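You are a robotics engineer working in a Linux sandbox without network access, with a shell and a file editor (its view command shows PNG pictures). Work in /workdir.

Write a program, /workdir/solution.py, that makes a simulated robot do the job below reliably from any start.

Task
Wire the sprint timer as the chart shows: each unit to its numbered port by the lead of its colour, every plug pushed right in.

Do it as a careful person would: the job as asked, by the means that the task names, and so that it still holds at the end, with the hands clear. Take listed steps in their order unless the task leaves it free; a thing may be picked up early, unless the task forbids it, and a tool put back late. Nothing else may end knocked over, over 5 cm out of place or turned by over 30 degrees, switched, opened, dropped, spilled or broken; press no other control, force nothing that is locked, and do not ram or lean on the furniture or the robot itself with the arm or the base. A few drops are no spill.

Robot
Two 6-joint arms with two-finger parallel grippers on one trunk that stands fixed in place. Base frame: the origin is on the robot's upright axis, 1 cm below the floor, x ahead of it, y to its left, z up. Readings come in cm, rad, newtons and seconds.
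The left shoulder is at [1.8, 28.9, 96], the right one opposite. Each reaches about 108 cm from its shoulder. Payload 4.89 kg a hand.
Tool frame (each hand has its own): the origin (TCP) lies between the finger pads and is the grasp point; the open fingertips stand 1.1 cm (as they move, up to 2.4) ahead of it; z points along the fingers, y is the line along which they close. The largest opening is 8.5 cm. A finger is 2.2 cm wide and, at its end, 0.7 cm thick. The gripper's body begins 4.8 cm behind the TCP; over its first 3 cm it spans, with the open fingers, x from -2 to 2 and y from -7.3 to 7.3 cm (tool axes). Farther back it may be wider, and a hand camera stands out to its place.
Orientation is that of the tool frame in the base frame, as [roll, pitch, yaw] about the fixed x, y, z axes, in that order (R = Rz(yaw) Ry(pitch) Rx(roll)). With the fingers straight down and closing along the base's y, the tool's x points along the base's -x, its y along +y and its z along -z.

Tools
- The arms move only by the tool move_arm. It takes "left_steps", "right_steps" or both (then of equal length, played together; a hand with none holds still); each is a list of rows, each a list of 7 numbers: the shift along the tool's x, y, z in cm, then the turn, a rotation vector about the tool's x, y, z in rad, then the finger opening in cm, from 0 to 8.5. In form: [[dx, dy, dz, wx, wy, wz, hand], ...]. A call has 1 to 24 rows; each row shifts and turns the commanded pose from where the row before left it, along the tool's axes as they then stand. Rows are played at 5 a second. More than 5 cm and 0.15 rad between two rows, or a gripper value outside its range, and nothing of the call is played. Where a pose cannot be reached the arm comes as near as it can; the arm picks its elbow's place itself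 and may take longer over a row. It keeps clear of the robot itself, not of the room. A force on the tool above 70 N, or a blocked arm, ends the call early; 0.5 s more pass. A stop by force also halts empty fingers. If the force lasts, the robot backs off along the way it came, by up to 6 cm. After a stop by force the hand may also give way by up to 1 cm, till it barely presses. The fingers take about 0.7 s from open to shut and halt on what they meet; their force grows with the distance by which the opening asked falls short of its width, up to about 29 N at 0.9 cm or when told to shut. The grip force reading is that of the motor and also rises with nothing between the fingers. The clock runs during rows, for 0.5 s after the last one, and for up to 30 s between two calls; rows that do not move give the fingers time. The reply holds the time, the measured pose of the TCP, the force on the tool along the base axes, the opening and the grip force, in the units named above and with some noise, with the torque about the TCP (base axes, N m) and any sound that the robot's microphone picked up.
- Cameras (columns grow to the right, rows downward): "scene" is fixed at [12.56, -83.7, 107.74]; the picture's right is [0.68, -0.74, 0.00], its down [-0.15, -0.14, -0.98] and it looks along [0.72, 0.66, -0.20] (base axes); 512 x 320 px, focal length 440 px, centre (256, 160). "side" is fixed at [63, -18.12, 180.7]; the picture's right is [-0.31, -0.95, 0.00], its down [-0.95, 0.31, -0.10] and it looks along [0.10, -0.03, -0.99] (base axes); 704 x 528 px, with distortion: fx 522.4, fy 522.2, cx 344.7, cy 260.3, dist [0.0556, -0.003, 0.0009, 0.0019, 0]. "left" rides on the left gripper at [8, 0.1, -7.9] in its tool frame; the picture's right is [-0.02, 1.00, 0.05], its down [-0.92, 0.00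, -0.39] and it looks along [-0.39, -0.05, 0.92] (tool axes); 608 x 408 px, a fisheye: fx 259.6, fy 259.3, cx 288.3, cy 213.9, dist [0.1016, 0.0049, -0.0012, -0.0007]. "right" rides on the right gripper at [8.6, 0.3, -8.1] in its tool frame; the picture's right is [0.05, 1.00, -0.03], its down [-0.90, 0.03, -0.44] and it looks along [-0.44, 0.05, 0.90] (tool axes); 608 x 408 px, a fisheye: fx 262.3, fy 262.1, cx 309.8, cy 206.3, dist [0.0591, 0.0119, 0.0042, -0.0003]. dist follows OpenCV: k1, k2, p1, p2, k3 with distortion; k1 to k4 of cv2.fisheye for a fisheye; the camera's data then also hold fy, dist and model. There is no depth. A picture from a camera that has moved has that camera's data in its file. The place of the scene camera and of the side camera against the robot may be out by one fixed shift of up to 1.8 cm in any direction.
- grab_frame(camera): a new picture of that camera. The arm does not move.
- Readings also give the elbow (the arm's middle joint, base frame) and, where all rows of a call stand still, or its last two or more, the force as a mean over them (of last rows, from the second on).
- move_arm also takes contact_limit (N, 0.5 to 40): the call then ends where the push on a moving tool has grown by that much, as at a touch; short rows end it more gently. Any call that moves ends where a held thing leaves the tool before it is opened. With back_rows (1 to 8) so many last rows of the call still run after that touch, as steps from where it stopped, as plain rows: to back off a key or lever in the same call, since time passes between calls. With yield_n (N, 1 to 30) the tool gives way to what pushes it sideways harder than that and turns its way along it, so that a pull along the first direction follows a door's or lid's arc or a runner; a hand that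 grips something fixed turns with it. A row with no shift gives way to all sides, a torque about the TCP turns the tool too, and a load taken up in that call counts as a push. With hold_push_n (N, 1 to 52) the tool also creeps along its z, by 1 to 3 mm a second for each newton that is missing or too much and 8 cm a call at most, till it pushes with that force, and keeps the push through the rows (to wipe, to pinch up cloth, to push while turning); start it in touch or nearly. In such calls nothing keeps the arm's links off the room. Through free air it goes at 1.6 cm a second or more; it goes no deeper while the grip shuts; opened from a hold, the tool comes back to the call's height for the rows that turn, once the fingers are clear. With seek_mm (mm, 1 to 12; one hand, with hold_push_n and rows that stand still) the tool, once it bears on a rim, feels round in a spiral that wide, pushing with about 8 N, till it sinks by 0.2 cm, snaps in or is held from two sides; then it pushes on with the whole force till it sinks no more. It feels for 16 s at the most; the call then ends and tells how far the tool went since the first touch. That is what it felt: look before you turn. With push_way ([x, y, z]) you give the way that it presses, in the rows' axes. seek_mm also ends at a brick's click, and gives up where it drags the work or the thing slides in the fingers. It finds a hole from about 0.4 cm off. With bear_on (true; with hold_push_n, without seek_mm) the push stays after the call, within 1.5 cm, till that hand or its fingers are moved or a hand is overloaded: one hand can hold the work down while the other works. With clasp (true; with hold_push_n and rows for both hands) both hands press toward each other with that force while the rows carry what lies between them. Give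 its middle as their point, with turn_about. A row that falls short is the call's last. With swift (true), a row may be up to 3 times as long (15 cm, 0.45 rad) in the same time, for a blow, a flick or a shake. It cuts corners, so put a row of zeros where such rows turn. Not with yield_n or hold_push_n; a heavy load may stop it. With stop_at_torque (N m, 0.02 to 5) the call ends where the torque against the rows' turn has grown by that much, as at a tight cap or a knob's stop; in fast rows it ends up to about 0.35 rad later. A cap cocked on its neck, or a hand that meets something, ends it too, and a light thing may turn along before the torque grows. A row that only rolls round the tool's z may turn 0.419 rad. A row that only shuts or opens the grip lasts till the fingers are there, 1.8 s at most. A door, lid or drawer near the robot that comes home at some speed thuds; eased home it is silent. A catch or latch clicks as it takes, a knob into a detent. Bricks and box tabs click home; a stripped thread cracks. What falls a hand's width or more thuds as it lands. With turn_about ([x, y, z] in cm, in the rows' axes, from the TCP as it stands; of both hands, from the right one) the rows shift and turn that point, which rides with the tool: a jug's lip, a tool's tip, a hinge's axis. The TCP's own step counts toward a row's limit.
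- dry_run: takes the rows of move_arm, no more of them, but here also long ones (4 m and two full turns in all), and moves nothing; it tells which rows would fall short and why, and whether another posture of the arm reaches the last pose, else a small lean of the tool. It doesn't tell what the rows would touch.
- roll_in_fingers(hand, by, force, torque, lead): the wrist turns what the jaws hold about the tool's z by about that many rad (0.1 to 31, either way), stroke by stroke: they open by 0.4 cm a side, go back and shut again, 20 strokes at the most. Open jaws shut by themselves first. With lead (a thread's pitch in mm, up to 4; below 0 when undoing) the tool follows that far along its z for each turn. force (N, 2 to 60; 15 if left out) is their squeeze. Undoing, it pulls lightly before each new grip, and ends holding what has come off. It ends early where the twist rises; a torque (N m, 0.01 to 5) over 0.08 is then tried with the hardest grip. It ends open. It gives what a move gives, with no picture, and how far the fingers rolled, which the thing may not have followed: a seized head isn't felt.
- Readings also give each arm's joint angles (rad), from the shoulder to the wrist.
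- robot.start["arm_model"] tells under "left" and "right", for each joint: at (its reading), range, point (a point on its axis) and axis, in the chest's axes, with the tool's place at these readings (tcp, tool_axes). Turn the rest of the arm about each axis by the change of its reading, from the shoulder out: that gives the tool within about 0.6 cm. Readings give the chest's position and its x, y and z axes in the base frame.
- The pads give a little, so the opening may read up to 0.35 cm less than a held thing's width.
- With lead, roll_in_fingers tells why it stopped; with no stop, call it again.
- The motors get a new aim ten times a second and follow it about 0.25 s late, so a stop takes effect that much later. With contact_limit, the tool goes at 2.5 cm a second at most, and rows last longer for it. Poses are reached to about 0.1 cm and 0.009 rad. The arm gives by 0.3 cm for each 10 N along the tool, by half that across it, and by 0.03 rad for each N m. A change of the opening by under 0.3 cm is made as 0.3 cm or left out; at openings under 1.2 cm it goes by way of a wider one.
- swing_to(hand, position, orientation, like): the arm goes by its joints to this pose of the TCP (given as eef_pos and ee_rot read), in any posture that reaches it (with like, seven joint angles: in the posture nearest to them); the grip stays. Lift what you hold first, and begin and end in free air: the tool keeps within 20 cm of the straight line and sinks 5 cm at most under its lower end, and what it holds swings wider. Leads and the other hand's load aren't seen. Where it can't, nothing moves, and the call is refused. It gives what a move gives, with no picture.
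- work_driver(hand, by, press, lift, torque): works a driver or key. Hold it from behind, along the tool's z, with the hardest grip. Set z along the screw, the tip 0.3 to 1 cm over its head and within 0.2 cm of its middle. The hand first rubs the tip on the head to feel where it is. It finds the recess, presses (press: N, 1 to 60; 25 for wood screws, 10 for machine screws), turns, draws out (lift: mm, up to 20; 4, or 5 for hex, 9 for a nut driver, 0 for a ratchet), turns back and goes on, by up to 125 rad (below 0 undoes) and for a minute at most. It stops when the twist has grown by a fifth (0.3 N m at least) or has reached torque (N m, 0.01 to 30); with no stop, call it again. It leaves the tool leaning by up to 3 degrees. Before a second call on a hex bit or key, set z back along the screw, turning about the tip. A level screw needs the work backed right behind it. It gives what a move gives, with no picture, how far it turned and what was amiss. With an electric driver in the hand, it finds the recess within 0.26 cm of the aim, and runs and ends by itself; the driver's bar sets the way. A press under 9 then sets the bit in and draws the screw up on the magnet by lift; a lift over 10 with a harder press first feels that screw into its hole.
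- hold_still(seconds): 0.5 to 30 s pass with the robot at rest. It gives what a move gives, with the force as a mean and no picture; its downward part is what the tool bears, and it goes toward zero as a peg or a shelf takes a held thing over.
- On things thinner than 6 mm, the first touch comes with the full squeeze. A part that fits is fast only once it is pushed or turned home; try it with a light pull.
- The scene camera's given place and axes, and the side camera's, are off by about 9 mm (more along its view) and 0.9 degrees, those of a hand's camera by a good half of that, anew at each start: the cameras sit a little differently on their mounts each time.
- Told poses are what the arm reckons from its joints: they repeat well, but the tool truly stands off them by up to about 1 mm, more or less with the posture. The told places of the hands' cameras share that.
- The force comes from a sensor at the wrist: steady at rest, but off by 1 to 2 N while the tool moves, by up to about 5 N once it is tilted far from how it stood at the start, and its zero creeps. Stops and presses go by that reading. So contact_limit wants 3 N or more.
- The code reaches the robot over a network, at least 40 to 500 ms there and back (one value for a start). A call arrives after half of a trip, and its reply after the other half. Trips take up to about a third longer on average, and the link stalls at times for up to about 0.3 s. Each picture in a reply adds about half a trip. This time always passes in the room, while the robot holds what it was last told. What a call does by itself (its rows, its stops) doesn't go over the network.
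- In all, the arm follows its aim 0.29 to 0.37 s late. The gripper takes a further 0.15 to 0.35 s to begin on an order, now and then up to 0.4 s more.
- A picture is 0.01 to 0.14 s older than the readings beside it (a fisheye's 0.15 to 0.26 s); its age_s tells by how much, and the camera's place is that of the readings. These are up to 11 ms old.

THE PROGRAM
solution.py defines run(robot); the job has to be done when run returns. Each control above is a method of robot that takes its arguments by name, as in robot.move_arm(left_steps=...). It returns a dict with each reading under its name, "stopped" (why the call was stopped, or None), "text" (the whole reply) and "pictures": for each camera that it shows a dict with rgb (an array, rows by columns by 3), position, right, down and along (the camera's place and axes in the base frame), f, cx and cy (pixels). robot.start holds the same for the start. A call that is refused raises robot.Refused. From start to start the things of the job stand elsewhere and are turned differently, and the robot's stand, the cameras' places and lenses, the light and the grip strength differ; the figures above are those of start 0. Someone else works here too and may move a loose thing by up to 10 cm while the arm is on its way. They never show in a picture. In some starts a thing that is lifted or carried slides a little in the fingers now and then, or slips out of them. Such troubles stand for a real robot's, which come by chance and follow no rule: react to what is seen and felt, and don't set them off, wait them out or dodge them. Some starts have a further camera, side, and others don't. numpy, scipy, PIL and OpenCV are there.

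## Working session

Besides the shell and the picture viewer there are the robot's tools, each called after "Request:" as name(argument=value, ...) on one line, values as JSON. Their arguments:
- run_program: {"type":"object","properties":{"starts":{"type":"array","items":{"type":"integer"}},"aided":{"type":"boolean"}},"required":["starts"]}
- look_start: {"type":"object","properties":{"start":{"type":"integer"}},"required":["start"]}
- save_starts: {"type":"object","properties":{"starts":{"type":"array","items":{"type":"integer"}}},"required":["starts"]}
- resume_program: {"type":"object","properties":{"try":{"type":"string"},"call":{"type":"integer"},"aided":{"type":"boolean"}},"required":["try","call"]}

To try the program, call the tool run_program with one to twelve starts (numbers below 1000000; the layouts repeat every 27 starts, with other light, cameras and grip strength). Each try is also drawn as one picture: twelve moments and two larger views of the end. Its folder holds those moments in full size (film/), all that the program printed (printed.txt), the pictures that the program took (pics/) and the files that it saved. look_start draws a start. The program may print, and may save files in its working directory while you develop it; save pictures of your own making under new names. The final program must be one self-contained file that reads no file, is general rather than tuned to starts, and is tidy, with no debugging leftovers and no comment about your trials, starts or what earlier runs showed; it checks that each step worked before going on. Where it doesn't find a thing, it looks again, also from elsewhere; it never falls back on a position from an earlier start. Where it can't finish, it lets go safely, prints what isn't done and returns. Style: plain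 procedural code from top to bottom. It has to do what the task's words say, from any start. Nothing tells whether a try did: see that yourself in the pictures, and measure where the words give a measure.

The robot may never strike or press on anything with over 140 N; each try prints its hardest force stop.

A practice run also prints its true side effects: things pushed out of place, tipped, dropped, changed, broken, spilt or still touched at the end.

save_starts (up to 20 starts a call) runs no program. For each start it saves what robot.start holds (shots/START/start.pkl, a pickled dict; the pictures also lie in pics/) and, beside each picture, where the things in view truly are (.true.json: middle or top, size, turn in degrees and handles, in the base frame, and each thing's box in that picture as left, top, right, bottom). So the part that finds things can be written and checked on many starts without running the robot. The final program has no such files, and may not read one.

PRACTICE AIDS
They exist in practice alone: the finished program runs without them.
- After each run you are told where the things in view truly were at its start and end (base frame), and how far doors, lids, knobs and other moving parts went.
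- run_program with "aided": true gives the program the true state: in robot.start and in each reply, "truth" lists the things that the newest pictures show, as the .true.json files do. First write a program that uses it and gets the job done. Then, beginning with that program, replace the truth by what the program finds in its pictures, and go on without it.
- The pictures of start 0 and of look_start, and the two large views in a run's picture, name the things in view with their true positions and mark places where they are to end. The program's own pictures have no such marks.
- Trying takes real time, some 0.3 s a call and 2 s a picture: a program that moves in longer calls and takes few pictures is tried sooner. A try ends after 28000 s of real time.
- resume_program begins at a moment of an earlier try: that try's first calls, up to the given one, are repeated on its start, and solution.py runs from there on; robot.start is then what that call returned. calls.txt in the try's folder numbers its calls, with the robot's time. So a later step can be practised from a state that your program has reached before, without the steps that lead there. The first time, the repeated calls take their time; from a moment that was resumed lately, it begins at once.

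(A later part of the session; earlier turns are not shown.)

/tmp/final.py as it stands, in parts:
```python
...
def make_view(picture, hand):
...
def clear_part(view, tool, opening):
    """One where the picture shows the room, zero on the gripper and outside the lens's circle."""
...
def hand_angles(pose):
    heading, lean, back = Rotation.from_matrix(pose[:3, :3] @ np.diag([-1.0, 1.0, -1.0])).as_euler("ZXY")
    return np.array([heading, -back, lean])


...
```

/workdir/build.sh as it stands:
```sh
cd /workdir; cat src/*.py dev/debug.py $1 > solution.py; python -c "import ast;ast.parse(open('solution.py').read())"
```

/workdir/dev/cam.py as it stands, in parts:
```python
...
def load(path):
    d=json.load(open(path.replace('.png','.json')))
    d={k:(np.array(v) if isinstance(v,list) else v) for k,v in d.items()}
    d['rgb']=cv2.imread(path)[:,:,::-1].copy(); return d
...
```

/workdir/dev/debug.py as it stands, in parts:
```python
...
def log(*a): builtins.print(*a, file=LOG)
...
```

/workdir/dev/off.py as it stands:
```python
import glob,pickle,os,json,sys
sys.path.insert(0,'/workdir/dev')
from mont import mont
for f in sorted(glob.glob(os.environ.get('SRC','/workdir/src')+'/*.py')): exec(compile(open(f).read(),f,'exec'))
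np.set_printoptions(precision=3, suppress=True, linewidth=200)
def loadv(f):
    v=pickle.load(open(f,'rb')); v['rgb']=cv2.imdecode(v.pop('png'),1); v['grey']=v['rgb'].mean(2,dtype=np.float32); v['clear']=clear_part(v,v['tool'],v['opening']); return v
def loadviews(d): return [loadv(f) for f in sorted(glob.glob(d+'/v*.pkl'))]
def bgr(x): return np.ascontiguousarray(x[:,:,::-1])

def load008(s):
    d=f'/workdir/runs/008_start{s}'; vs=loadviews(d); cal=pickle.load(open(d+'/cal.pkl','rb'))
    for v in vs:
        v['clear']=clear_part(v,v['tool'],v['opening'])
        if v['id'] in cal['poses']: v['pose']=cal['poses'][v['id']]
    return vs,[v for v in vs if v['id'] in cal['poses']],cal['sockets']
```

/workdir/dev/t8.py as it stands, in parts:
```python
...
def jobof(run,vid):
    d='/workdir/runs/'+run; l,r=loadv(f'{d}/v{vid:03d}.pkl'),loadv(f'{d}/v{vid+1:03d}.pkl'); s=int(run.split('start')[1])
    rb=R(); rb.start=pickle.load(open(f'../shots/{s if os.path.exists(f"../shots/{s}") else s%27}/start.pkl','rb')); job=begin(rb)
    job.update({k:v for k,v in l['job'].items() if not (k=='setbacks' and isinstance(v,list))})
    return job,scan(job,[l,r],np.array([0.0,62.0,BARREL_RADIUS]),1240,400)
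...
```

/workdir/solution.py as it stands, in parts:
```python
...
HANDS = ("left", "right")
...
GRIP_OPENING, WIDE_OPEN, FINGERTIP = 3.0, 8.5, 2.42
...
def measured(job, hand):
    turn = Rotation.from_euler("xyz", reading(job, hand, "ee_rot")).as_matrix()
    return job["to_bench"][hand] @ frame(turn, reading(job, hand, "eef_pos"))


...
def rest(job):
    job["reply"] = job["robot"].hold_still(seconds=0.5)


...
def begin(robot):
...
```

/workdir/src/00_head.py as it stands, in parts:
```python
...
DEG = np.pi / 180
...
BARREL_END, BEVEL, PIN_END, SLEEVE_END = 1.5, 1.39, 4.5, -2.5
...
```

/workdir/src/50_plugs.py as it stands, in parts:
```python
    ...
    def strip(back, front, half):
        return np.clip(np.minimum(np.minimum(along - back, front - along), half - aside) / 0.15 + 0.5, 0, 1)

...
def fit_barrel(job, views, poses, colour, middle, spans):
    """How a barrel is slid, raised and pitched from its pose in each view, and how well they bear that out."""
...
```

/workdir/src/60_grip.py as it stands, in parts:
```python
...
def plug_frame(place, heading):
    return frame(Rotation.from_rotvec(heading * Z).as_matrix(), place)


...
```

View /tmp/b.png

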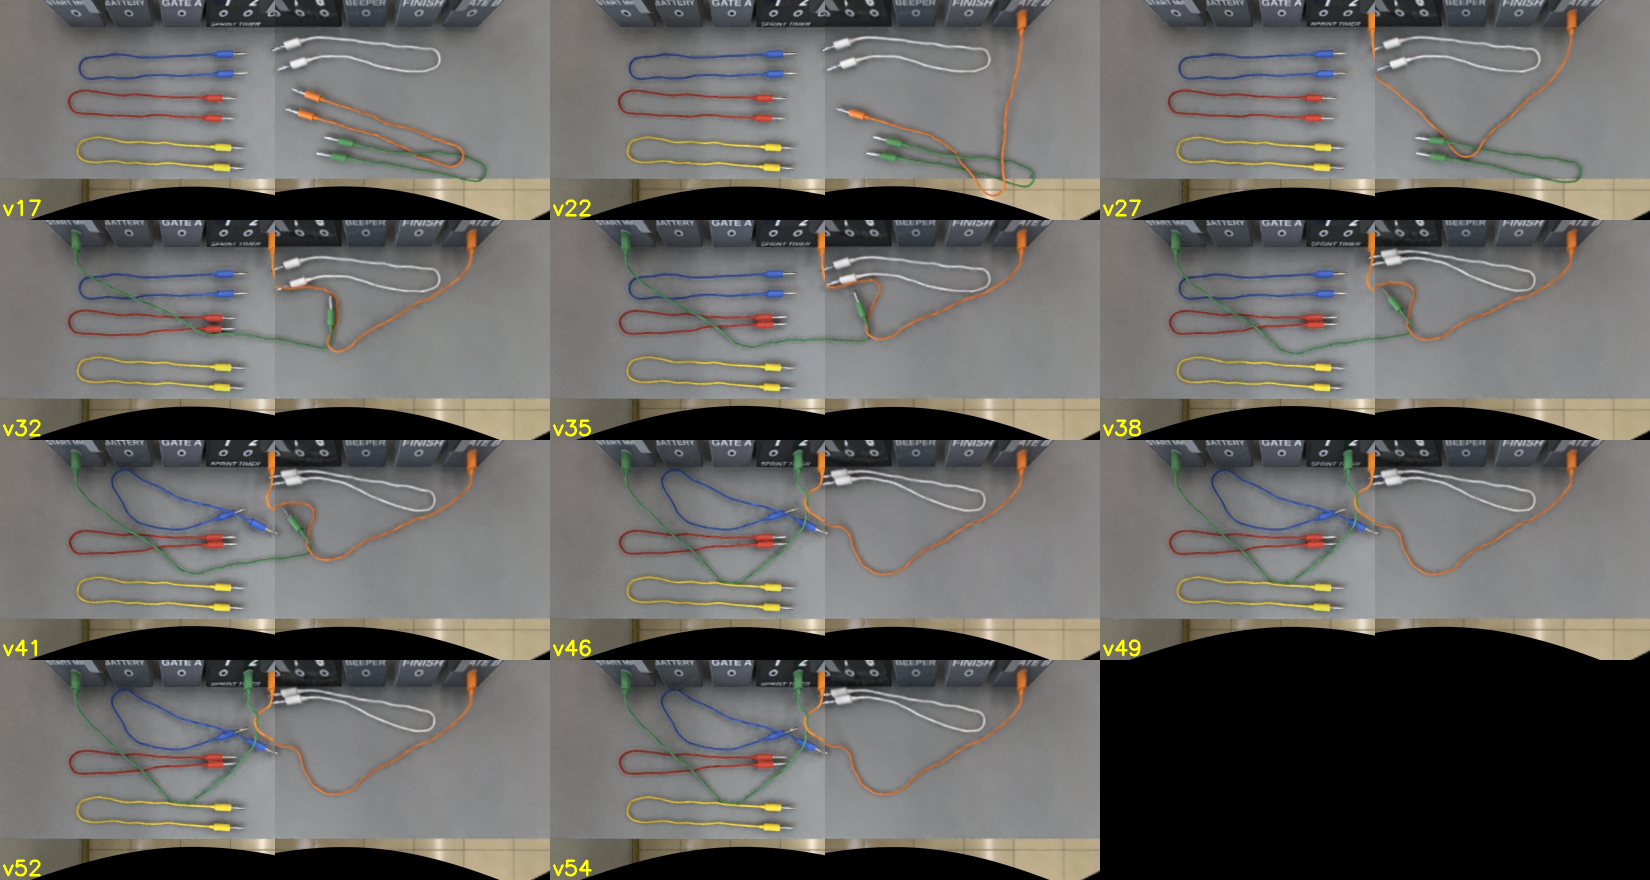

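View /tmp/a.png

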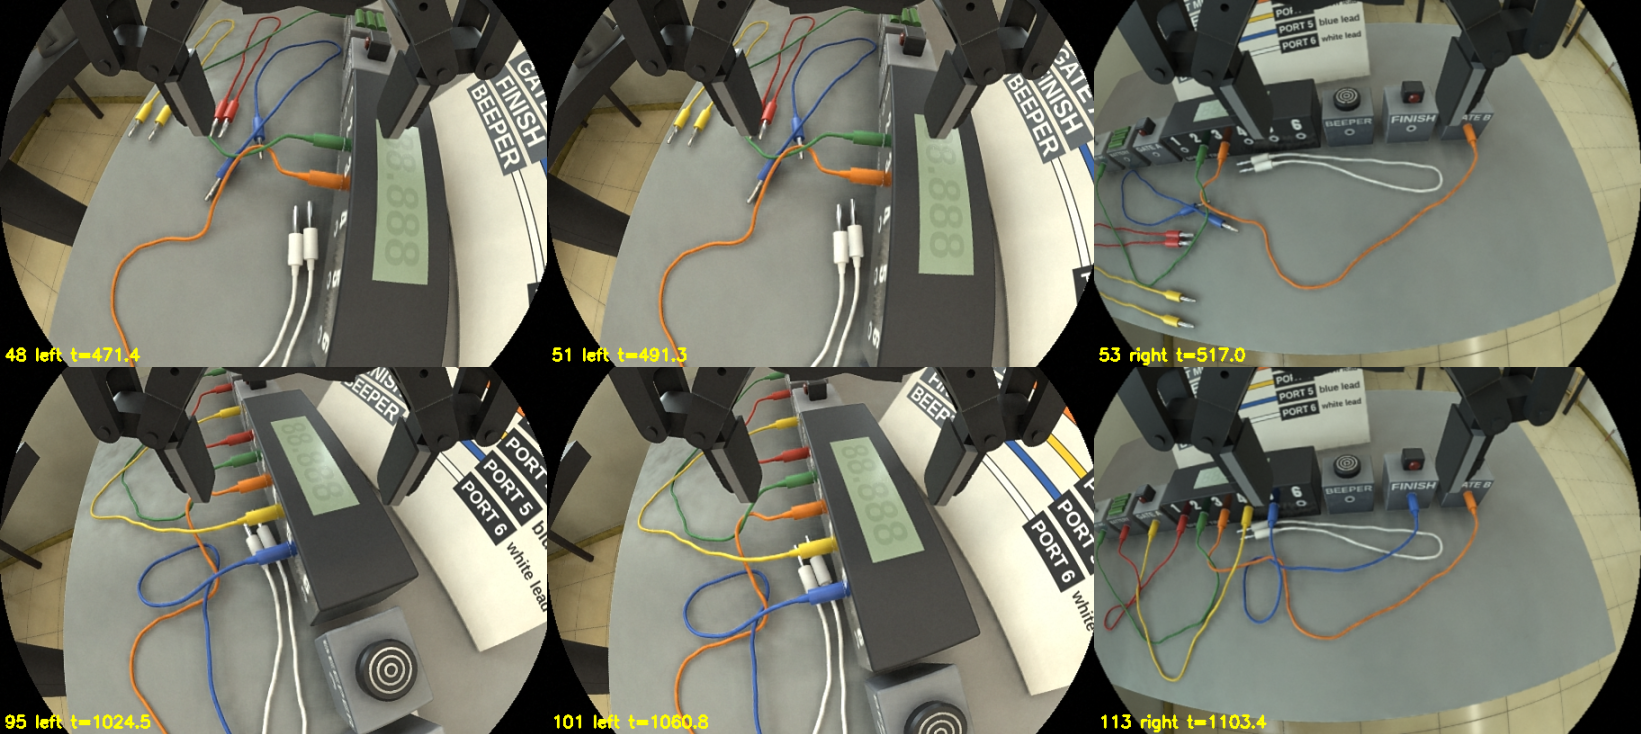

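Request:
save_starts(starts=[103,114])

```text
shots/103: start.pkl, pics/000_scene.true.json, pics/000_right.true.json, pics/000_left.true.json, pics/000_side.true.json
shots/114: start.pkl, pics/000_scene.true.json, pics/000_right.true.json, pics/000_left.true.json, pics/000_side.true.json
```

```bash
cd /workdir && cat > dev/mkres.py <<'EOF'
# mkres.py run view 'python statements' : debug build that picks up a saved job state
import sys,pickle,base64,subprocess
run,vid,body=sys.argv[1],int(sys.argv[2]),sys.argv[3]
job=pickle.load(open(f'/workdir/runs/{run}/v{vid:03d}.pkl','rb'))['job']
st=pickle.load(open(f'/workdir/shots/{run.split("start")[1]}/start.pkl','rb'))
blob=base64.b64encode(pickle.dumps((job,{k:st[k] for k in ('arm_model','chest position')}))).decode()
subprocess.run('sh build.sh',shell=True,cwd='/workdir')
open('/workdir/solution.py','a').write(f'''
def run(robot):
    saved, extra = pickle.loads(__import__("base64").b64decode("{blob}"))
    for k, v in extra.items(): robot.start.setdefault(k, v)
    job = begin(robot); job.update(saved); wiring = job["wiring"]
    rest(job)
    job["aim"] = {{hand: measured(job, hand) for hand in HANDS}}
    job["opening"] = {{hand: WIDE_OPEN for hand in HANDS}}
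'''+''.join('    '+l+'\n' for l in body.split('\n')))
EOF
echo ok
```

```text
ok
```

```bash
cd /workdir && python dev/mkres.py 017_start103 30 'job["plugged"] = {i: c for c, pair in wiring.items() for i in pair if i != 7}
job["home"] = set(job["plugged"]); job["grips"] = []; job["setbacks"]["green"] = 5
wire_leads(job, wiring)' && tail -8 solution.py | cut -c1-150
```

```text
    for k, v in extra.items(): robot.start.setdefault(k, v)
    job = begin(robot); job.update(saved); wiring = job["wiring"]
    rest(job)
    job["aim"] = {hand: measured(job, hand) for hand in HANDS}
    job["opening"] = {hand: WIDE_OPEN for hand in HANDS}
    job["plugged"] = {i: c for c, pair in wiring.items() for i in pair if i != 7}
    job["home"] = set(job["plugged"]); job["grips"] = []; job["setbacks"]["green"] = 5
    wire_leads(job, wiring)
```

Request:
resume_program(try="016_start103", call=664)

```text
start 103: the program ran to its end; ended at 2136 s after 370 calls; force stops 0; side effects: none; picture: runs/019_start103/film.png
truly, at the start (base frame, cm): green lead middle [57.0, -32.4, 74.0]; green plug middle [56.1, -15.8, 74.3], turned -17.0 degrees; green plug middle [59.6, -14.6, 74.3], turned 0.0 degrees; red lead middle [70.3, 18.3, 73.9]; red plug middle [67.5, 1.1, 74.3], turned 178.0 degrees; red plug middle [71.5, 0.9, 74.3], turned 178.0 degrees; yellow lead middle [64.8, 27.4, 73.9]; yellow plug middle [59.5, 10.9, 74.3], turned 169.0 degrees; yellow plug middle [63.4, 10.1, 74.3], turned 169.0 degrees; white lead middle [74.7, -32.9, 73.9]; white plug middle [76.3, -15.5, 74.3], turned -12.0 degrees; white plug middle [80.3, -16.4, 74.3], turned -12.0 degrees; blue lead middle [83.1, 24.6, 73.9]; blue plug middle [78.4, 7.8, 74.3], turned 171.0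 degrees; blue plug middle [82.4, 7.1, 74.3], turned 171.0 degrees; orange lead middle [61.9, -31.3, 73.9]
truly, at the end (base frame, cm): green lead middle [74.7, 15.2, 78.0]; green plug middle [90.0, 27.9, 77.6], turned -100.0 degrees; green plug middle [84.8, -2.6, 77.6], turned -100.0 degrees; red lead middle [73.4, 12.3, 76.4]; red plug middle [85.4, 1.8, 77.6], turned -100.0 degrees; red plug middle [88.4, 18.5, 77.6], turned -100.0 degrees; yellow lead middle [74.8, 7.4, 76.6]; yellow plug middle [86.7, 9.2, 77.6], turned -100.0 degrees; yellow plug middle [83.2, -11.2, 77.6], turned -100.0 degrees; white lead middle [72.2, -30.5, 75.1]; white plug middle [81.8, -19.9, 77.6], turned -100.0 degrees; white plug middle [80.4, -27.3, 77.6], turned -100.0 degrees; blue lead middle [75.9, -15.3, 76.5]; blue plug middle [78.8, -36.6, 77.6], turned -100.0 degrees; blue plug middle [82.4, -15.5, 77.6], turned -101.0 degrees; orange lead middle [74.9, -20.0, 75.8]
```

```bash
cd /workdir/dev; ls -d ../runs/01[89]*; python lg.py 019 | cut -c1-200; python - <<'EOF'
import re,glob,numpy as np
rows=[]
for f in sorted(glob.glob('/workdir/runs/01[4-9]*/log.txt')):
    last=''
    for l in open(f):
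        w=l.split()
        if w[0]=='look': last=w[1]
        if w[0]=='mv' and w[3] not in('push_home',):
            F=np.linalg.norm(eval(re.search(r'F=(\[.*?\])',l).group(1)))
            rows.append((F,f[14:-8],last,l.strip()[:230].replace(', ',',')))
for r in sorted(rows,reverse=True)[:16]: print(round(r[0]),*r[1:])
EOF
```

```text
../runs/019_start103
== 019_start103
v4 green(-6,12,-48)s0.58>7 l FIRM c-20 o-0.7 (0,12,0) d-4
v7 green(-6,13,-48)s0.57>7 l shift c-10 o-3.0 (0,0,0) d-4
v10 green(-2,7,0)s0.68>7 r shift c48 o-3.0 (0,0,0) d-4 NO:take w0.00
v15 green none CORD green(-9,15,-45) l shift c23 o0.0 (0,0,0) d-4 CORD green(-9,15,-50) l shift c28 o0.0 (0,0,0) w0.24 NO:drag NO:drag
v18 green(-2,7,0)s0.88>7 r shift c84 o-3.0 (0,0,0) d-4 NO:take w0.00
v21 green none CORD green(-11,17,-20) l shift c16 o0.0 (0,0,0) d-4 CORD green(-9,16,-40) l shift c18 o0.0 (0,0,0) d-4 w0.20 NO:drag NO:drag
v24 green none CORD green(-6,15,-45) l shift c13 o0.0 (0,0,8) d-4 CORD green(-8,15,-50) l shift c23 o0.0 (0,0,0) d-4 w0.32 NO:drag NO:drag NO:drag
v27 green(-2,7,-3)s0.87>7 r shift c139 o-3.0 (0,0,0) d-4 NO:take w0.00
v30 green(-2,6,-3)s0.83>7 r shift c32 o-0.3 (8,28,-8) NO:take w0.00
v33 green none CORD green(-7,16,-35) l shift c20 o0.0 (0,0,0) d-4 CORD green(-7,15,-50) l shift c29 o0.0 (0,0,0) d-4 w0.24 NO:drag NO:drag
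v36 green none CORD green(-24,23,80) l shift c23 o0.0 (0,0,0) d-4 CORD green(-23,25,50) l shift c13 o0.0 (0,0,0) w0.32 NO:drag NO:set_down
v39 green none CORD green(-16,28,50) l shift c28 o0.0 (0,0,0) CORD green(-14,30,55) l shift c13 o0.0 (0,0,0) w0.00
v42 green none CORD green(-6,15,-45) l shift c26 o0.0 (0,0,8) d-4 CORD green(-8,15,-55) l shift c40 o0.0 (0,0,0) w0.20 NO:drag NO:drag
v45 green none CORD green(-19,25,40) l shift c26 o0.0 (0,0,0) CORD green(-19,25,45) l shift c28 o0.0 (0,0,0) d-4 w0.00
v48 green none CORD green(-14,30,50) l shift c30 o0.0 (0,0,0) CORD green(-12,32,40) l shift c12 o0.0 (0,0,0) w0.00
v51 green none CORD green(-20,26,40) l shift c32 o0.0 (0,0,0) CORD green(-19,25,40) l shift c33 o0.0 (0,0,0) d-4 w0.00
v54 green none CORD green(-14,30,45) l shift c36 o0.0 (0,0,0) CORD green(-12,32,45) l shift c13 o0.0 (0,0,0) w0.00
v57 green none CORD green(-11,17,-30) l shift c35 o0.0 (0,0,0) d-4 CORD green(-12,17,-30) l shift c38 o0.0 (0,0,0) d-4 NO:take w0.27 NO:drag NO:drag
v60 green none CORD green(-23,23,70) l shift c30 o0.0 (0,0,0) d-4 CORD green(-22,23,60) l shift c23 o0.0 (0,0,0) d-4 w0.00
v63 green none CORD green(-18,28,40) l shift c34 o0.0 (0,0,0) CORD green(-16,28,45) l shift c24 o0.0 (0,0,0) w0.00
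20 019_start103 19 mv r ok settle  miss=0.20 t=1497.5 p=[-4.61,6.7,5.8] a=[0.0,0.4,0.3] F=[2.1,3.4,19.6] w=1.6 g=3.2
16 019_start103 19 mv r ok settle  miss=0.37 t=1496.6 p=[-4.54,6.69,5.97] a=[-0.1,0.2,0.1] F=[0.4,0.6,16.1] w=1.6 g=3.1
15 019_start103 34 mv l ok ease 16.0 miss=0.14 t=1700.4 p=[-7.27,14.83,6.57] a=[-50.3,-0.7,-0.1] F=[3.5,-13.6,-6.3] w=0.24 g=32.1
15 019_start103 25 mv l ok ease 16.0 miss=0.11 t=1582.6 p=[-7.8,15.11,6.04] a=[-50.4,-1.1,-0.3] F=[4.0,-13.5,-5.7] w=0.32 g=29.7
14 019_start103 25 mv l ok ease 16.0 miss=0.17 t=1579.9 p=[-7.61,15.12,5.97] a=[-50.1,-0.5,-0.2] F=[3.5,-12.5,-5.0] w=0.32 g=29.9
14 019_start103 34 mv l ok ease 16.0 miss=0.13 t=1697.6 p=[-7.05,14.84,6.58] a=[-49.9,-0.4,0.0] F=[2.7,-12.0,-5.8] w=0.24 g=31.9
13 019_start103 25 mv l NO drag 13.5 miss=10.12 t=1581.4 p=[-8.58,14.73,6.04] a=[-50.4,-1.1,-0.2] F=[4.9,-11.3,-4.3] w=0.32 g=29.8 nd): the force on the tool changed by as much as was asked; the commanded pose now lies on the row's line
13 019_start103 28 mv r ok travel  miss=0.93 t=1617.0 p=[-4.69,6.85,6.54] a=[-2.9,0.3,0.4] F=[-1.5,-0.6,12.6] w=1.56 g=1.8
13 019_start103 34 mv l NO drag 15.0 miss=10.33 t=1699.2 p=[-8.2,14.4,6.52] a=[-50.2,-0.7,-0.1] F=[4.8,-10.6,-4.9] w=0.24 g=31.7 nd): the force on the tool changed by as much as was asked; the commanded pose now lies on the row's line
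12 019_start103 22 mv l ok ease 16.0 miss=0.06 t=1538.8 p=[-8.58,15.56,6.82] a=[-40.3,-0.4,0.1] F=[3.9,-10.8,-4.3] w=0.2 g=31.8
12 019_start103 25 mv l ok ease 16.0 miss=0.24 t=1577.7 p=[-7.74,15.01,6.01] a=[-49.9,-0.7,-0.2] F=[3.4,-10.9,-4.3] w=0.32 g=29.6
12 019_start103 19 mv r ok travel  miss=0.66 t=1495.5 p=[-4.49,6.61,6.26] a=[-0.0,0.3,0.3] F=[-1.7,-0.1,11.5] w=1.56 g=2.3
11 019_start103 34 mv l NO drag 15.0 miss=30.78 t=1696.6 p=[-7.33,14.67,6.55] a=[-49.9,-0.5,0.0] F=[2.7,-9.8,-4.7] w=0.24 g=31.4 nd): the force on the tool changed by as much as was asked; the commanded pose now lies on the row's line
11 019_start103 43 mv l NO drag 16.0 miss=30.42 t=1847.2 p=[-7.91,14.85,6.72] a=[-55.1,-0.4,-0.2] F=[3.2,-9.2,-4.4] w=0.2 g=32.4 nd): the force on the tool changed by as much as was asked; the commanded pose now lies on the row's line
10 019_start103 22 mv l ok ease 16.0 miss=0.13 t=1536.2 p=[-8.49,15.54,6.7] a=[-40.0,-0.3,0.2] F=[3.4,-9.2,-3.6] w=0.2 g=31.5
10 019_start103 22 mv l NO drag 13.0 miss=9.02 t=1537.7 p=[-9.33,15.12,6.81] a=[-40.2,-0.4,0.2] F=[4.7,-8.6,-3.4] w=0.2 g=31.6 nd): the force on the tool changed by as much as was asked; the commanded pose now lies on the row's line
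```

```bash
cd /workdir && python dev/mkres.py 017_start103 35 'print(robot.start["text"][:900])
job["opening"]["right"] = 0.0
job["plugged"][7] = "green"
let_go(job, "right")
seat(job, 7)
job["home"].discard(11); seat(job, 11)'
```

```text
(no output)
```

Request:
resume_program(try="016_start103", call=169)

```text
start 103: the program ran to its end; ended at 456 s after 81 calls; force stops 0; side effects: none; picture: runs/020_start103/film.png
truly, at the start (base frame, cm): green lead middle [57.0, -32.4, 74.0]; green plug middle [56.1, -15.8, 74.3], turned -17.0 degrees; green plug middle [59.6, -14.6, 74.3], turned 0.0 degrees; red lead middle [70.3, 18.3, 73.9]; red plug middle [67.5, 1.1, 74.3], turned 178.0 degrees; red plug middle [71.5, 0.9, 74.3], turned 178.0 degrees; yellow lead middle [64.8, 27.4, 73.9]; yellow plug middle [59.5, 10.9, 74.3], turned 169.0 degrees; yellow plug middle [63.4, 10.1, 74.3], turned 169.0 degrees; white lead middle [74.7, -32.9, 73.9]; white plug middle [76.3, -15.5, 74.3], turned -12.0 degrees; white plug middle [80.3, -16.4, 74.3], turned -12.0 degrees; blue lead middle [83.1, 24.6, 73.9]; blue plug middle [78.4, 7.8, 74.3], turned 171.0 degrees; blue plug middle [82.4, 7.1, 74.3], turned 171.0 degrees; orange lead middle [61.9, -31.3, 73.9]
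truly, at the end (base frame, cm): green lead middle [72.8, 15.9, 75.5]; green plug middle [90.1, 27.9, 77.6], turned -100.0 degrees; green plug middle [84.8, -2.6, 77.6], turned -100.0 degrees; red lead middle [70.3, 18.3, 73.9]; red plug middle [67.5, 1.1, 74.3], turned 178.0 degrees; red plug middle [71.5, 0.9, 74.3], turned 178.0 degrees; yellow lead middle [64.4, 27.5, 73.9]; yellow plug middle [58.0, 11.1, 74.3], turned 169.0 degrees; yellow plug middle [63.5, 10.0, 74.3], turned 169.0 degrees; white lead middle [74.7, -32.9, 73.9]; white plug middle [76.3, -15.5, 74.3], turned -12.0 degrees; white plug middle [80.3, -16.4, 74.3], turned -12.0 degrees; blue lead middle [83.1, 24.6, 73.9]; blue plug middle [78.4, 7.8, 74.3], turned 171.0 degrees; blue plug middle [82.4, 7.1, 74.3], turned 171.0 degrees; orange lead middle [75.1, -20.0, 76.1]
clock: 334.3
left_eef_pos: [73.12, 45.24, 103.51]
left_ee_rot: [-3.136, 0.005, 2.967]
left_ft_force: [-0.2, 0.3, 1.1]
left_moment: [-0.01, -0.03, -0.01]
left_grip_width: 8.52
left_grip_force: 0.0
left_joint angles: [-0.251, 0.419, 0.0, 1.335, 1.756, 1.566, -0.426]
left_elbow: [22.91, 45.59, 134.8]
right_eef_pos: [83.37, -2.33, 79.66]
right_ee_rot: [-3.112, 0.133, 2.974]
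right_ft_force: [-30.2, -0.8, 3.1]
right_moment: [-0.05, 0.63, -0.19]
right_grip_width: 1.39
right_grip_force: 31.8
right_joint angles: [0.344, 1.068, 0.0, 0.866, 2.035, 1.662, 0.508]
right_elbow: [40.79, -28.78, 116.49]
right joints allow a turn about the tool's z of: [2.443, -3.491]
chest position: [-0.07, 0.0, 96.0]
chest axes: [[1.0, 0.0, 0.0008], [0.0, 1.0, 0.0], [-0.0008, 0.0, 1.0]]
```

```bash
cd /workdir && sed 's/, /,/g' $(ls -d runs/* | tail -1)/log.txt | grep -v "go_near\|travel\|settle" | cut -c1-200
```

```text
   mv r ok grip  miss=0.02 t=337.5 p=[-1.95,6.91,6.08] a=[0.2,7.6,-1.7] F=[-0.2,0.2,-0.4] w=2.96 g=0.1  
   mv r ok let_go  miss=0.82 t=338.7 p=[-1.58,7.04,8.74] a=[0.1,8.8,-1.0] F=[-4.9,1.8,-7.7] w=2.92 g=0.0  
   mv r NO let_go 5 miss=5.07 t=340.4 p=[-1.63,7.03,10.43] a=[0.1,8.8,-1.3] F=[-4.3,-0.4,2.3] w=2.99 g=0.6 and): the force on the tool changed by as much as was asked; the commanded pose now lies on t
   mv r ok ease 16.0 miss=0.36 t=342.8 p=[-5.37,6.35,10.19] a=[-0.0,9.3,-1.0] F=[0.6,0.1,-0.3] w=2.96 g=0.0  
   mv r ok let_go 5 miss=0.07 t=345.6 p=[-5.39,6.39,15.44] a=[-0.0,9.3,-1.0] F=[0.4,0.2,-0.3] w=2.96 g=0.1  
   look 1 right socket_gap 349.1
GAP -0.27,-0.06,-1,s0.76
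   mv r ok take 6 miss=0.09 t=353.6 p=[-3.08,6.91,5.83] a=[0.3,12.0,-0.3] F=[0.2,0.0,0.9] w=2.99 g=0.1  
   mv r ok grip  miss=0.12 t=355.2 p=[-3.12,6.85,5.79] a=[0.3,11.9,-0.5] F=[-2.2,-2.0,0.7] w=1.36 g=31.4  
TAKE w1.36
   mv r ok push_home  miss=0.32 t=356.3 p=[-3.11,6.85,5.81] a=[0.3,11.6,-0.6] F=[-10.4,-3.2,2.0] w=1.36 g=31.9  
   mv r ok push_home  miss=0.61 t=357.4 p=[-3.1,6.87,5.81] a=[0.1,11.4,-0.7] F=[-17.5,-5.7,4.4] w=1.36 g=31.9  
   mv r ok push_home  miss=0.85 t=358.6 p=[-3.04,6.89,5.79] a=[0.1,10.9,-0.8] F=[-23.7,-6.3,3.9] w=1.36 g=31.8  
   mv r ok push_home  miss=0.99 t=359.7 p=[-2.88,6.88,5.74] a=[0.1,10.5,-0.8] F=[-29.0,-7.4,4.6] w=1.36 g=31.9  
   mv r ok push_home  miss=1.10 t=360.9 p=[-2.69,6.88,5.72] a=[0.1,10.3,-0.9] F=[-32.2,-9.2,4.0] w=1.36 g=31.9  
   mv r ok push_home  miss=1.16 t=362.0 p=[-2.44,6.87,5.68] a=[0.1,10.1,-0.9] F=[-35.2,-9.6,4.1] w=1.36 g=31.8  
   mv r ok push_home  miss=1.23 t=363.1 p=[-2.21,6.87,5.65] a=[0.1,10.1,-0.9] F=[-35.9,-9.7,3.7] w=1.36 g=31.5  
   mv r ok push_home  miss=1.24 t=364.3 p=[-1.91,6.88,5.61] a=[0.1,10.1,-0.9] F=[-36.3,-9.6,2.3] w=1.36 g=32.0  
   mv r ok push_home  miss=0.42 t=365.2 p=[-1.92,6.86,5.59] a=[0.1,10.8,-0.5] F=[-8.6,-2.6,0.1] w=1.36 g=31.2  
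   mv r ok grip  miss=0.40 t=367.2 p=[-1.92,6.89,5.61] a=[0.1,10.7,-0.4] F=[0.5,2.0,0.4] w=3.04 g=0.0  
   mv r ok let_go  miss=0.15 t=368.3 p=[-2.18,6.92,8.66] a=[0.0,11.7,-0.2] F=[0.2,0.4,-0.7] w=3.04 g=0.0  
   mv r ok let_go 5 miss=0.14 t=371.8 p=[-2.15,6.95,15.42] a=[0.1,11.8,-0.2] F=[0.8,0.3,-0.5] w=3.04 g=0.0  
   look 2 right socket_gap 375.2
GAP -0.27,-0.06,-1,s0.76
   mv r ok take 6 miss=0.11 t=379.8 p=[-4.92,6.9,5.77] a=[0.2,11.9,-0.3] F=[0.9,0.7,-0.2] w=2.96 g=0.1  
   mv r ok grip  miss=0.11 t=381.4 p=[-4.94,6.85,5.76] a=[0.1,11.9,-0.4] F=[0.1,-1.6,-0.1] w=0.71 g=31.8  
TAKE w0.71
   mv r ok push_home  miss=0.25 t=382.5 p=[-4.93,6.87,5.78] a=[0.1,11.5,-0.5] F=[-10.2,-3.0,0.8] w=0.71 g=31.9  
   mv r ok push_home  miss=0.52 t=383.6 p=[-4.91,6.9,5.78] a=[0.1,11.1,-0.5] F=[-18.4,-4.5,1.4] w=0.71 g=31.8  
   mv r ok push_home  miss=0.81 t=384.8 p=[-4.9,6.9,5.78] a=[0.2,10.7,-0.6] F=[-25.9,-5.1,3.1] w=0.71 g=31.7  
   mv r ok push_home  miss=0.99 t=385.9 p=[-4.78,6.92,5.75] a=[0.1,10.4,-0.7] F=[-31.4,-8.0,3.3] w=0.77 g=31.8  
   mv r ok push_home  miss=1.23 t=387.1 p=[-4.72,6.92,5.74] a=[0.1,10.0,-0.8] F=[-39.8,-9.0,5.4] w=0.77 g=31.9  
   mv r ok push_home  miss=1.24 t=388.2 p=[-4.43,6.92,5.74] a=[0.1,10.0,-0.9] F=[-40.0,-10.8,6.0] w=0.77 g=31.9  ['heard: snap']
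   mv r ok push_home  miss=0.30 t=389.2 p=[-4.46,6.9,5.71] a=[0.2,11.2,-0.4] F=[-10.0,-2.6,-0.1] w=0.77 g=31.7  
   mv r ok grip  miss=0.30 t=390.9 p=[-4.46,6.92,5.72] a=[0.1,11.1,-0.4] F=[0.6,1.3,0.0] w=2.99 g=0.0  
   mv r ok let_go  miss=0.15 t=392.1 p=[-4.74,6.91,8.67] a=[0.1,12.1,-0.1] F=[0.8,0.3,-0.4] w=3.04 g=0.1  
   mv r ok let_go 5 miss=0.14 t=395.5 p=[-4.76,6.9,15.38] a=[0.1,12.0,-0.1] F=[0.3,0.2,-0.5] w=3.04 g=0.0  
   look 3 right socket_gap 398.9
GAP 0.16,0.03,-1,s0.71
   look 4 left socket_gap 407.2
GAP 0.00,0.01,-0,s0.89
   mv l ok take 6 miss=0.14 t=411.7 p=[-2.75,37.83,5.74] a=[-0.1,12.1,0.0] F=[-0.4,0.2,1.3] w=2.96 g=0.0  
   mv l ok grip  miss=0.14 t=413.0 p=[-2.75,37.79,5.73] a=[-0.3,12.1,-0.1] F=[-0.2,-1.3,1.5] w=1.39 g=31.9  
TAKE w1.39
   mv l ok push_home  miss=0.14 t=414.0 p=[-2.76,37.8,5.73] a=[-0.3,12.1,-0.1] F=[-0.6,-1.4,1.4] w=1.39 g=32.4  
   mv l ok push_home  miss=0.26 t=415.1 p=[-2.73,37.79,5.76] a=[-0.1,11.7,0.0] F=[-9.7,-0.1,2.4] w=1.39 g=32.4  
   mv l ok push_home  miss=0.51 t=416.3 p=[-2.7,37.78,5.79] a=[-0.2,11.4,-0.1] F=[-20.2,-2.4,3.8] w=1.39 g=32.0  
   mv l ok push_home  miss=0.77 t=417.4 p=[-2.66,37.77,5.77] a=[-0.1,10.7,-0.1] F=[-27.3,-1.6,5.2] w=1.39 g=31.3  
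   mv l ok push_home  miss=0.84 t=418.6 p=[-2.43,37.77,5.72] a=[-0.1,10.5,-0.1] F=[-31.3,-2.8,5.6] w=1.39 g=31.3  
   mv l ok push_home  miss=0.97 t=419.7 p=[-2.25,37.77,5.7] a=[-0.1,10.3,-0.1] F=[-34.6,-0.9,5.4] w=1.39 g=31.8  
   mv l ok push_home  miss=0.81 t=420.8 p=[-1.77,37.76,5.65] a=[-0.0,10.6,-0.1] F=[-29.9,-0.9,3.7] w=1.39 g=31.9  
   mv l ok push_home  miss=0.27 t=421.8 p=[-1.81,37.77,5.61] a=[-0.1,11.4,-0.1] F=[-1.8,-2.0,1.2] w=1.39 g=31.2  
   mv l ok grip  miss=0.08 t=423.1 p=[-1.73,37.82,5.79] a=[-0.2,11.9,0.2] F=[-0.0,0.2,0.7] w=3.04 g=0.0  
   mv l ok let_go  miss=0.16 t=424.3 p=[-2.32,37.86,8.66] a=[-0.2,11.8,0.2] F=[0.4,0.1,0.7] w=3.04 g=0.1  
   mv l ok let_go 5 miss=0.12 t=427.7 p=[-2.34,37.78,15.39] a=[-0.2,11.8,0.2] F=[-0.0,0.7,0.6] w=3.04 g=0.1  
   look 5 left socket_gap 431.1
GAP 0.00,0.01,-0,s0.89
   mv l ok take 6 miss=0.11 t=435.6 p=[-4.61,37.81,5.79] a=[-0.1,12.0,-0.1] F=[-0.4,0.5,1.3] w=2.99 g=0.1  
   mv l ok grip  miss=0.12 t=437.2 p=[-4.62,37.79,5.78] a=[-0.1,12.0,-0.1] F=[-0.3,-0.1,1.4] w=0.77 g=32.1  
TAKE w0.77
   mv l ok push_home  miss=0.11 t=438.1 p=[-4.62,37.79,5.79] a=[-0.1,12.0,-0.1] F=[-0.2,-0.4,1.7] w=0.77 g=31.8  
   mv l ok push_home  miss=0.23 t=439.3 p=[-4.61,37.79,5.79] a=[-0.0,11.6,-0.1] F=[-8.9,0.6,3.2] w=0.77 g=31.8  
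   mv l ok push_home  miss=0.50 t=440.4 p=[-4.59,37.79,5.8] a=[-0.2,11.1,-0.2] F=[-19.4,-1.6,4.9] w=0.77 g=32.0  
   mv l ok push_home  miss=0.77 t=441.6 p=[-4.57,37.77,5.8] a=[-0.2,10.6,-0.2] F=[-28.0,-1.1,6.1] w=0.77 g=31.6  
   mv l ok push_home  miss=0.99 t=442.7 p=[-4.48,37.77,5.76] a=[-0.2,10.1,-0.2] F=[-36.8,-0.2,7.1] w=0.77 g=32.1  
   mv l ok push_home  miss=1.26 t=443.8 p=[-4.46,37.77,5.77] a=[-0.2,9.8,-0.2] F=[-44.7,-1.1,8.5] w=0.77 g=31.6  
   mv l ok push_home  miss=1.53 t=445.0 p=[-4.42,37.77,5.77] a=[-0.2,9.3,-0.2] F=[-53.7,-0.6,9.8] w=0.77 g=31.5  
   mv l ok push_home  miss=0.28 t=445.9 p=[-4.48,37.76,5.73] a=[-0.1,11.1,-0.1] F=[-12.6,-0.9,2.4] w=0.77 g=31.9  
   mv l ok grip  miss=0.28 t=447.7 p=[-4.49,37.77,5.73] a=[-0.1,11.1,-0.1] F=[-0.0,0.1,1.3] w=2.99 g=0.1  
   mv l ok let_go  miss=0.11 t=448.8 p=[-4.79,37.79,8.72] a=[-0.1,11.9,0.1] F=[-0.5,0.3,0.6] w=2.99 g=0.0  
   mv l ok let_go 5 miss=0.16 t=452.2 p=[-4.75,37.82,15.39] a=[-0.1,11.9,0.1] F=[0.0,0.3,0.5] w=2.99 g=0.1  
   look 6 left socket_gap 455.7
GAP 0.00,0.03,-0,s0.91
```

```bash
cd /workdir/dev && cat > t18.py <<'EOF'
from t8 import *
def picview(run,name,job,opening=8.5):
    p=f'/workdir/runs/{run}/pics/{name}'; pic=json.load(open(p+'.json')); pic['rgb']=bgr(cv2.imread(p+'.png')); hand=name.split('_')[1]
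    v=make_view(pic,hand); v['pose']=job['to_bench'][hand]@v['told']@job['mount'][hand]
    ref=job['ref'][hand]; v['tool']=v['pose']@np.linalg.solve(ref['pose'],ref['tool']); v['opening']=opening; v['clear']=clear_part(v,v['tool'],opening); v['id']=name
    return v
def refjob(run,vid):
    job,_=jobof(run,vid); job['ref']={h:loadv(f'/workdir/runs/{run}/v{vid+i:03d}.pkl') for i,h in enumerate(HANDS)}; return job
if __name__=='__main__':
    job=refjob('017_start103',32)
    for name,index,c in (('1168_left',11,'green'),('1186_left',11,'green'),('1203_left',11,'green'),('210_right',7,'green'),('229_right',7,'green'),('246_right',7,'green'),('249_right',7,'green'),('508_right',1,'blue'),('522_right',1,'blue')):
        v=picview('016_start103',name,job); home=plug_frame(job["sockets"][index]-BARREL_END*X,0.0)
        slip,s=fit_barrel(job,[v],[home],c,(-1.2,0,0),(1.6,0.05,0.01)); print(name,round(-slip[0,3],2),round(s,2))
    names=sorted((os.path.basename(f)[:-4] for f in glob.glob('../runs/016_start103/pics/*t.png')),key=lambda n:int(n.split('_')[0]))
    for n in names[20:]:
        v=picview('016_start103',n,job); p=v['tool'][:3,3]; a=hand_angles(v['tool'])/DEG
        if not (abs(p[2]-25)<0.3 and abs(a).max()<1.5 or abs(p[2]-15.5)<0.3): print(n,p.round(1).tolist(),end='; ')
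EOF
python t18.py
```

```text
1168_left 0.13 0.91
1186_left -0.0 0.92
1203_left -0.0 0.9
210_right 0.29 0.77
229_right 0.24 0.65
246_right -0.0 0.57
249_right -0.0 0.55
508_right 0.08 0.77
522_right -0.0 0.76
085_right [-7.8, -37.3, 12.0]; 088_right [-7.8, -37.3, 6.2]; 119_right [-8.0, 2.4, 12.1]; 122_right [-8.0, 2.4, 6.3]; 154_left [-7.7, 37.9, 12.0]; 157_left [-7.7, 37.8, 6.1]; 188_right [-7.7, 6.8, 12.1]; 191_right [-7.7, 6.8, 6.1]; 210_right [-3.0, 6.9, 11.1]; 229_right [-2.9, 6.9, 11.0]; 246_right [-2.9, 6.9, 11.0]; 249_right [-0.9, 6.8, 11.0]; 353_right [-7.8, -10.9, 12.0]; 357_right [-7.9, -10.8, 6.3]; 387_right [-7.8, -18.2, 11.9]; 390_right [-7.7, -18.2, 5.9]; 439_left [-7.3, -6.3, 11.9]; 442_left [-7.3, -6.2, 5.9]; 490_right [-7.8, -27.7, 12.0]; 493_right [-7.9, -27.7, 6.1]; 508_right [-3.0, -27.6, 10.9]; 522_right [-3.0, -27.6, 10.9]; 538_left [-7.8, 18.8, 12.0]; 541_left [-7.9, 18.8, 6.0]; 588_right [-7.7, -1.9, 11.9]; 591_right [-7.7, -1.9, 5.8]; 660_left [-7.8, 11.3, 12.0]; 663_left [-7.8, 11.3, 6.0]; 707_left [-7.8, 28.2, 12.0]; 711_left [-7.8, 28.2, 6.0]; 731_left [-16.0, 26.0, 27.1]; 733_right [-15.9, -26.0, 27.0]; 747_left [-16.0, 26.0, 27.1]; 749_right [-15.9, -26.1, 27.1]; 1078_left [-15.9, 25.9, 26.9]; 1080_right [-16.0, -26.0, 27.0]; 1084_left [-20.0, 14.9, 23.9]; 1086_right [-20.0, -15.0, 24.0]; 1130_right [-3.0, -37.2, 11.0]; 1134_right [-3.1, -27.6, 11.0]; 1138_right [-3.1, -18.1, 11.1]; 1143_right [-3.1, -10.6, 11.1]; 1147_right [-3.0, -6.4, 11.0]; 1151_right [-2.9, -2.0, 10.9]; 1155_right [-2.9, 2.4, 10.9]; 1159_left [-3.2, 12.1, 10.8]; 1162_left [-3.0, 18.8, 10.9]; 1165_left [-3.0, 28.3, 10.9]; 1168_left [-3.0, 37.9, 10.9]; 1186_left [-2.9, 37.8, 11.0]; 1203_left [-2.9, 37.8, 11.0]; 
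```

```bash
cd /workdir && cat > solution.py <<'EOF'
def run(robot):
    print([l[:330] for l in robot.start["text"].split("\n") if not l.startswith(("right", "chest", "left_j", "left_el", "left j", "left_m"))])
EOF
```

```text
(no output)
```

Request:
resume_program(try="016_start103", call=905)

```text
start 103: the program ran to its end; ended at 1851 s after 0 calls; force stops 0; side effects: st green lead is still touched; picture: runs/021_start103/film.png
truly, at the start (base frame, cm): green lead middle [57.0, -32.4, 74.0]; green plug middle [56.1, -15.8, 74.3], turned -17.0 degrees; green plug middle [59.6, -14.6, 74.3], turned 0.0 degrees; red lead middle [70.3, 18.3, 73.9]; red plug middle [67.5, 1.1, 74.3], turned 178.0 degrees; red plug middle [71.5, 0.9, 74.3], turned 178.0 degrees; yellow lead middle [64.8, 27.4, 73.9]; yellow plug middle [59.5, 10.9, 74.3], turned 169.0 degrees; yellow plug middle [63.4, 10.1, 74.3], turned 169.0 degrees; white lead middle [74.7, -32.9, 73.9]; white plug middle [76.3, -15.5, 74.3], turned -12.0 degrees; white plug middle [80.3, -16.4, 74.3], turned -12.0 degrees; blue lead middle [83.1, 24.6, 73.9]; blue plug middle [78.4, 7.8, 74.3], turned 171.0 degrees; blue plug middle [82.4, 7.1, 74.3], turned 171.0 degrees; orange lead middle [61.9, -31.3, 73.9]
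truly, at the end (base frame, cm): green lead middle [76.4, 17.2, 82.0]; green plug middle [90.0, 27.9, 77.6], turned -100.0 degrees; green plug middle [84.8, -2.6, 77.6], turned -101.0 degrees; red lead middle [74.4, 12.1, 78.9]; red plug middle [85.4, 1.8, 77.6], turned -100.0 degrees; red plug middle [88.4, 18.5, 77.6], turned -99.0 degrees; yellow lead middle [75.9, 7.9, 79.8]; yellow plug middle [86.7, 9.2, 77.6], turned -100.0 degrees; yellow plug middle [83.2, -11.2, 77.6], turned -100.0 degrees; white lead middle [72.3, -30.5, 75.1]; white plug middle [81.8, -19.9, 77.6], turned -100.0 degrees; white plug middle [80.4, -27.3, 77.6], turned -100.0 degrees; blue lead middle [76.1, -15.3, 76.6]; blue plug middle [78.8, -36.6, 77.6], turned -100.0 degrees; blue plug middle [82.4, -15.6, 77.6], turned -100.0 degrees; orange lead middle [75.1, -20.0, 75.9]
['clock: 1851.4', 'left_eef_pos: [73.45, 19.54, 85.28]', 'left_ee_rot: [-3.129, 0.008, 2.712]', 'left_ft_force: [1.3, -3.8, -0.2]', 'left_grip_width: 0.27', 'left_grip_force: 31.8', "stopped in row 2 (left hand): the force on the tool changed by as much as was asked; the commanded pose now lies on the row's line, as far along as the tool got"]
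```

```bash
cd /workdir; tail -32 runs/017_start103/log.txt | grep " mv l" | sed 's/, /,/g' | cut -c1-200 | head -3; python - <<'EOF'
import glob,os
for run in ('016_start103','016_start100'):
    d='/workdir/runs/'+run
    calls=[l.split() for l in open(d+'/calls.txt')]
    g=[(int(c[0]),c[1]) for c in calls if c[3]=='grab_frame']
    n=sorted(int(os.path.basename(f).split('_')[0]) for f in glob.glob(d+'/pics/*.png')); n=[x for x in n if x]
    print(len(g),len(n)); last=0; out=[]
    for (c,t),p in zip(g,n):
        if p-c!=last: out.append(f'{c}@{float(t):.0f}+{p-c-last}'); last=p-c
    print(' '.join(out[-22:]))
EOF
ls runs/016_start103/film; ls runs/021_start103 runs/021_start103/pics; tail -2 runs/021_start103/calls.txt
```

```text
   mv l ok travel  miss=0.14 t=1404.6 p=[-3.05,11.37,10.93] a=[0.1,20.2,0.2] F=[-0.4,0.0,1.4] w=8.52 g=0.1  
   mv l ok travel  miss=0.06 t=1408.5 p=[-3.03,18.8,11.0] a=[0.1,20.2,0.2] F=[-0.0,0.1,1.7] w=8.52 g=0.0  
   mv l ok travel  miss=0.11 t=1411.7 p=[-3.11,28.28,11.04] a=[0.1,20.1,0.2] F=[0.3,-0.4,1.6] w=8.52 g=0.1  
196 196
391@761+1 409@792+1 427@834+1 439@868+1 470@915+1 503@982+1 522@1029+1 552@1085+1 571@1128+1 603@1201+1 637@1274+1 652@1318+1 694@1388+1 743@1485+1 772@1545+1 809@1635+1 849@1718+1 883@1804+1 937@1928+1 969@2006+1 1023@2120+1 1074@2231+1
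99 99
161@305+1 163@306+1 174@332+1 191@361+2 205@391+1 221@418+1 227@428+1 233@453+1 250@481+1 262@506+1 280@536+1 295@564+1 315@599+1 340@649+1 346@660+1 365@701+1 388@756+1 406@798+1 419@825+1 450@886+1 481@932+1 506@965+1
00_0s.png
01_49s.png
02_98s.png
03_212s.png
04_344s.png
05_534s.png
06_778s.png
07_964s.png
08_1186s.png
09_1540s.png
10_1903s.png
11_2329s.png
runs/021_start103:
calls.txt
film
film.png
printed.txt
solution.py
904 1847.6 s move_arm
905 1851.4 s move_armls: cannot access 'runs/021_start103/pics': No such file or directory
```

Request:
resume_program(try="016_start103", call=1088)

```text
start 103: the program ran to its end; ended at 2266 s after 0 calls; force stops 7, the hardest at 131 N; side effects: none; picture: runs/022_start103/film.png
truly, at the start (base frame, cm): green lead middle [57.0, -32.4, 74.0]; green plug middle [56.1, -15.8, 74.3], turned -17.0 degrees; green plug middle [59.6, -14.6, 74.3], turned 0.0 degrees; red lead middle [70.3, 18.3, 73.9]; red plug middle [67.5, 1.1, 74.3], turned 178.0 degrees; red plug middle [71.5, 0.9, 74.3], turned 178.0 degrees; yellow lead middle [64.8, 27.4, 73.9]; yellow plug middle [59.5, 10.9, 74.3], turned 169.0 degrees; yellow plug middle [63.4, 10.1, 74.3], turned 169.0 degrees; white lead middle [74.7, -32.9, 73.9]; white plug middle [76.3, -15.5, 74.3], turned -12.0 degrees; white plug middle [80.3, -16.4, 74.3], turned -12.0 degrees; blue lead middle [83.1, 24.6, 73.9]; blue plug middle [78.4, 7.8, 74.3], turned 171.0 degrees; blue plug middle [82.4, 7.1, 74.3], turned 171.0 degrees; orange lead middle [61.9, -31.3, 73.9]
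truly, at the end (base frame, cm): green lead middle [75.1, 18.2, 78.0]; green plug middle [89.7, 27.9, 77.6], turned -100.0 degrees; green plug middle [84.7, -2.6, 77.6], turned -100.0 degrees; red lead middle [73.4, 11.4, 76.5]; red plug middle [85.4, 1.8, 77.6], turned -100.0 degrees; red plug middle [88.4, 18.5, 77.6], turned -100.0 degrees; yellow lead middle [74.8, 7.4, 76.2]; yellow plug middle [86.7, 9.2, 77.6], turned -100.0 degrees; yellow plug middle [83.2, -11.2, 77.6], turned -100.0 degrees; white lead middle [72.2, -30.5, 75.1]; white plug middle [81.8, -19.9, 77.6], turned -100.0 degrees; white plug middle [80.4, -27.3, 77.6], turned -100.0 degrees; blue lead middle [76.1, -15.3, 76.6]; blue plug middle [78.8, -36.6, 77.6], turned -100.0 degrees; blue plug middle [82.4, -15.6, 77.6], turned -100.0 degrees; orange lead middle [75.0, -20.0, 75.8]
['clock: 2265.6', 'left_eef_pos: [83.05, 3.06, 84.37]', 'left_ee_rot: [3.114, 0.338, 2.958]', 'left_ft_force: [-0.7, 0.6, 1.0]', 'left_grip_width: 8.52', 'left_grip_force: 0.0', 'stops so far: 7, the hardest at 131 N']
```

Request:
resume_program(try="016_start103", call=1023)

```text
start 103: the program ran to its end; ended at 2120 s after 0 calls; force stops 0; side effects: none; picture: runs/023_start103/film.png
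truly, at the start (base frame, cm): green lead middle [57.0, -32.4, 74.0]; green plug middle [56.1, -15.8, 74.3], turned -17.0 degrees; green plug middle [59.6, -14.6, 74.3], turned 0.0 degrees; red lead middle [70.3, 18.3, 73.9]; red plug middle [67.5, 1.1, 74.3], turned 178.0 degrees; red plug middle [71.5, 0.9, 74.3], turned 178.0 degrees; yellow lead middle [64.8, 27.4, 73.9]; yellow plug middle [59.5, 10.9, 74.3], turned 169.0 degrees; yellow plug middle [63.4, 10.1, 74.3], turned 169.0 degrees; white lead middle [74.7, -32.9, 73.9]; white plug middle [76.3, -15.5, 74.3], turned -12.0 degrees; white plug middle [80.3, -16.4, 74.3], turned -12.0 degrees; blue lead middle [83.1, 24.6, 73.9]; blue plug middle [78.4, 7.8, 74.3], turned 171.0 degrees; blue plug middle [82.4, 7.1, 74.3], turned 171.0 degrees; orange lead middle [61.9, -31.3, 73.9]
truly, at the end (base frame, cm): green lead middle [76.5, 14.9, 77.4]; green plug middle [90.0, 27.9, 77.6], turned -100.0 degrees; green plug middle [84.7, -2.6, 77.6], turned -100.0 degrees; red lead middle [73.3, 11.8, 76.8]; red plug middle [85.4, 1.8, 77.6], turned -100.0 degrees; red plug middle [88.4, 18.5, 77.6], turned -100.0 degrees; yellow lead middle [74.9, 7.5, 76.8]; yellow plug middle [86.7, 9.2, 77.6], turned -100.0 degrees; yellow plug middle [83.2, -11.2, 77.6], turned -100.0 degrees; white lead middle [72.2, -30.5, 75.1]; white plug middle [81.8, -19.9, 77.6], turned -100.0 degrees; white plug middle [80.4, -27.3, 77.6], turned -100.0 degrees; blue lead middle [76.0, -15.3, 76.6]; blue plug middle [78.8, -36.6, 77.6], turned -100.0 degrees; blue plug middle [82.4, -15.6, 77.6], turned -100.0 degrees; orange lead middle [75.1, -20.0, 75.8]
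['taken']
```

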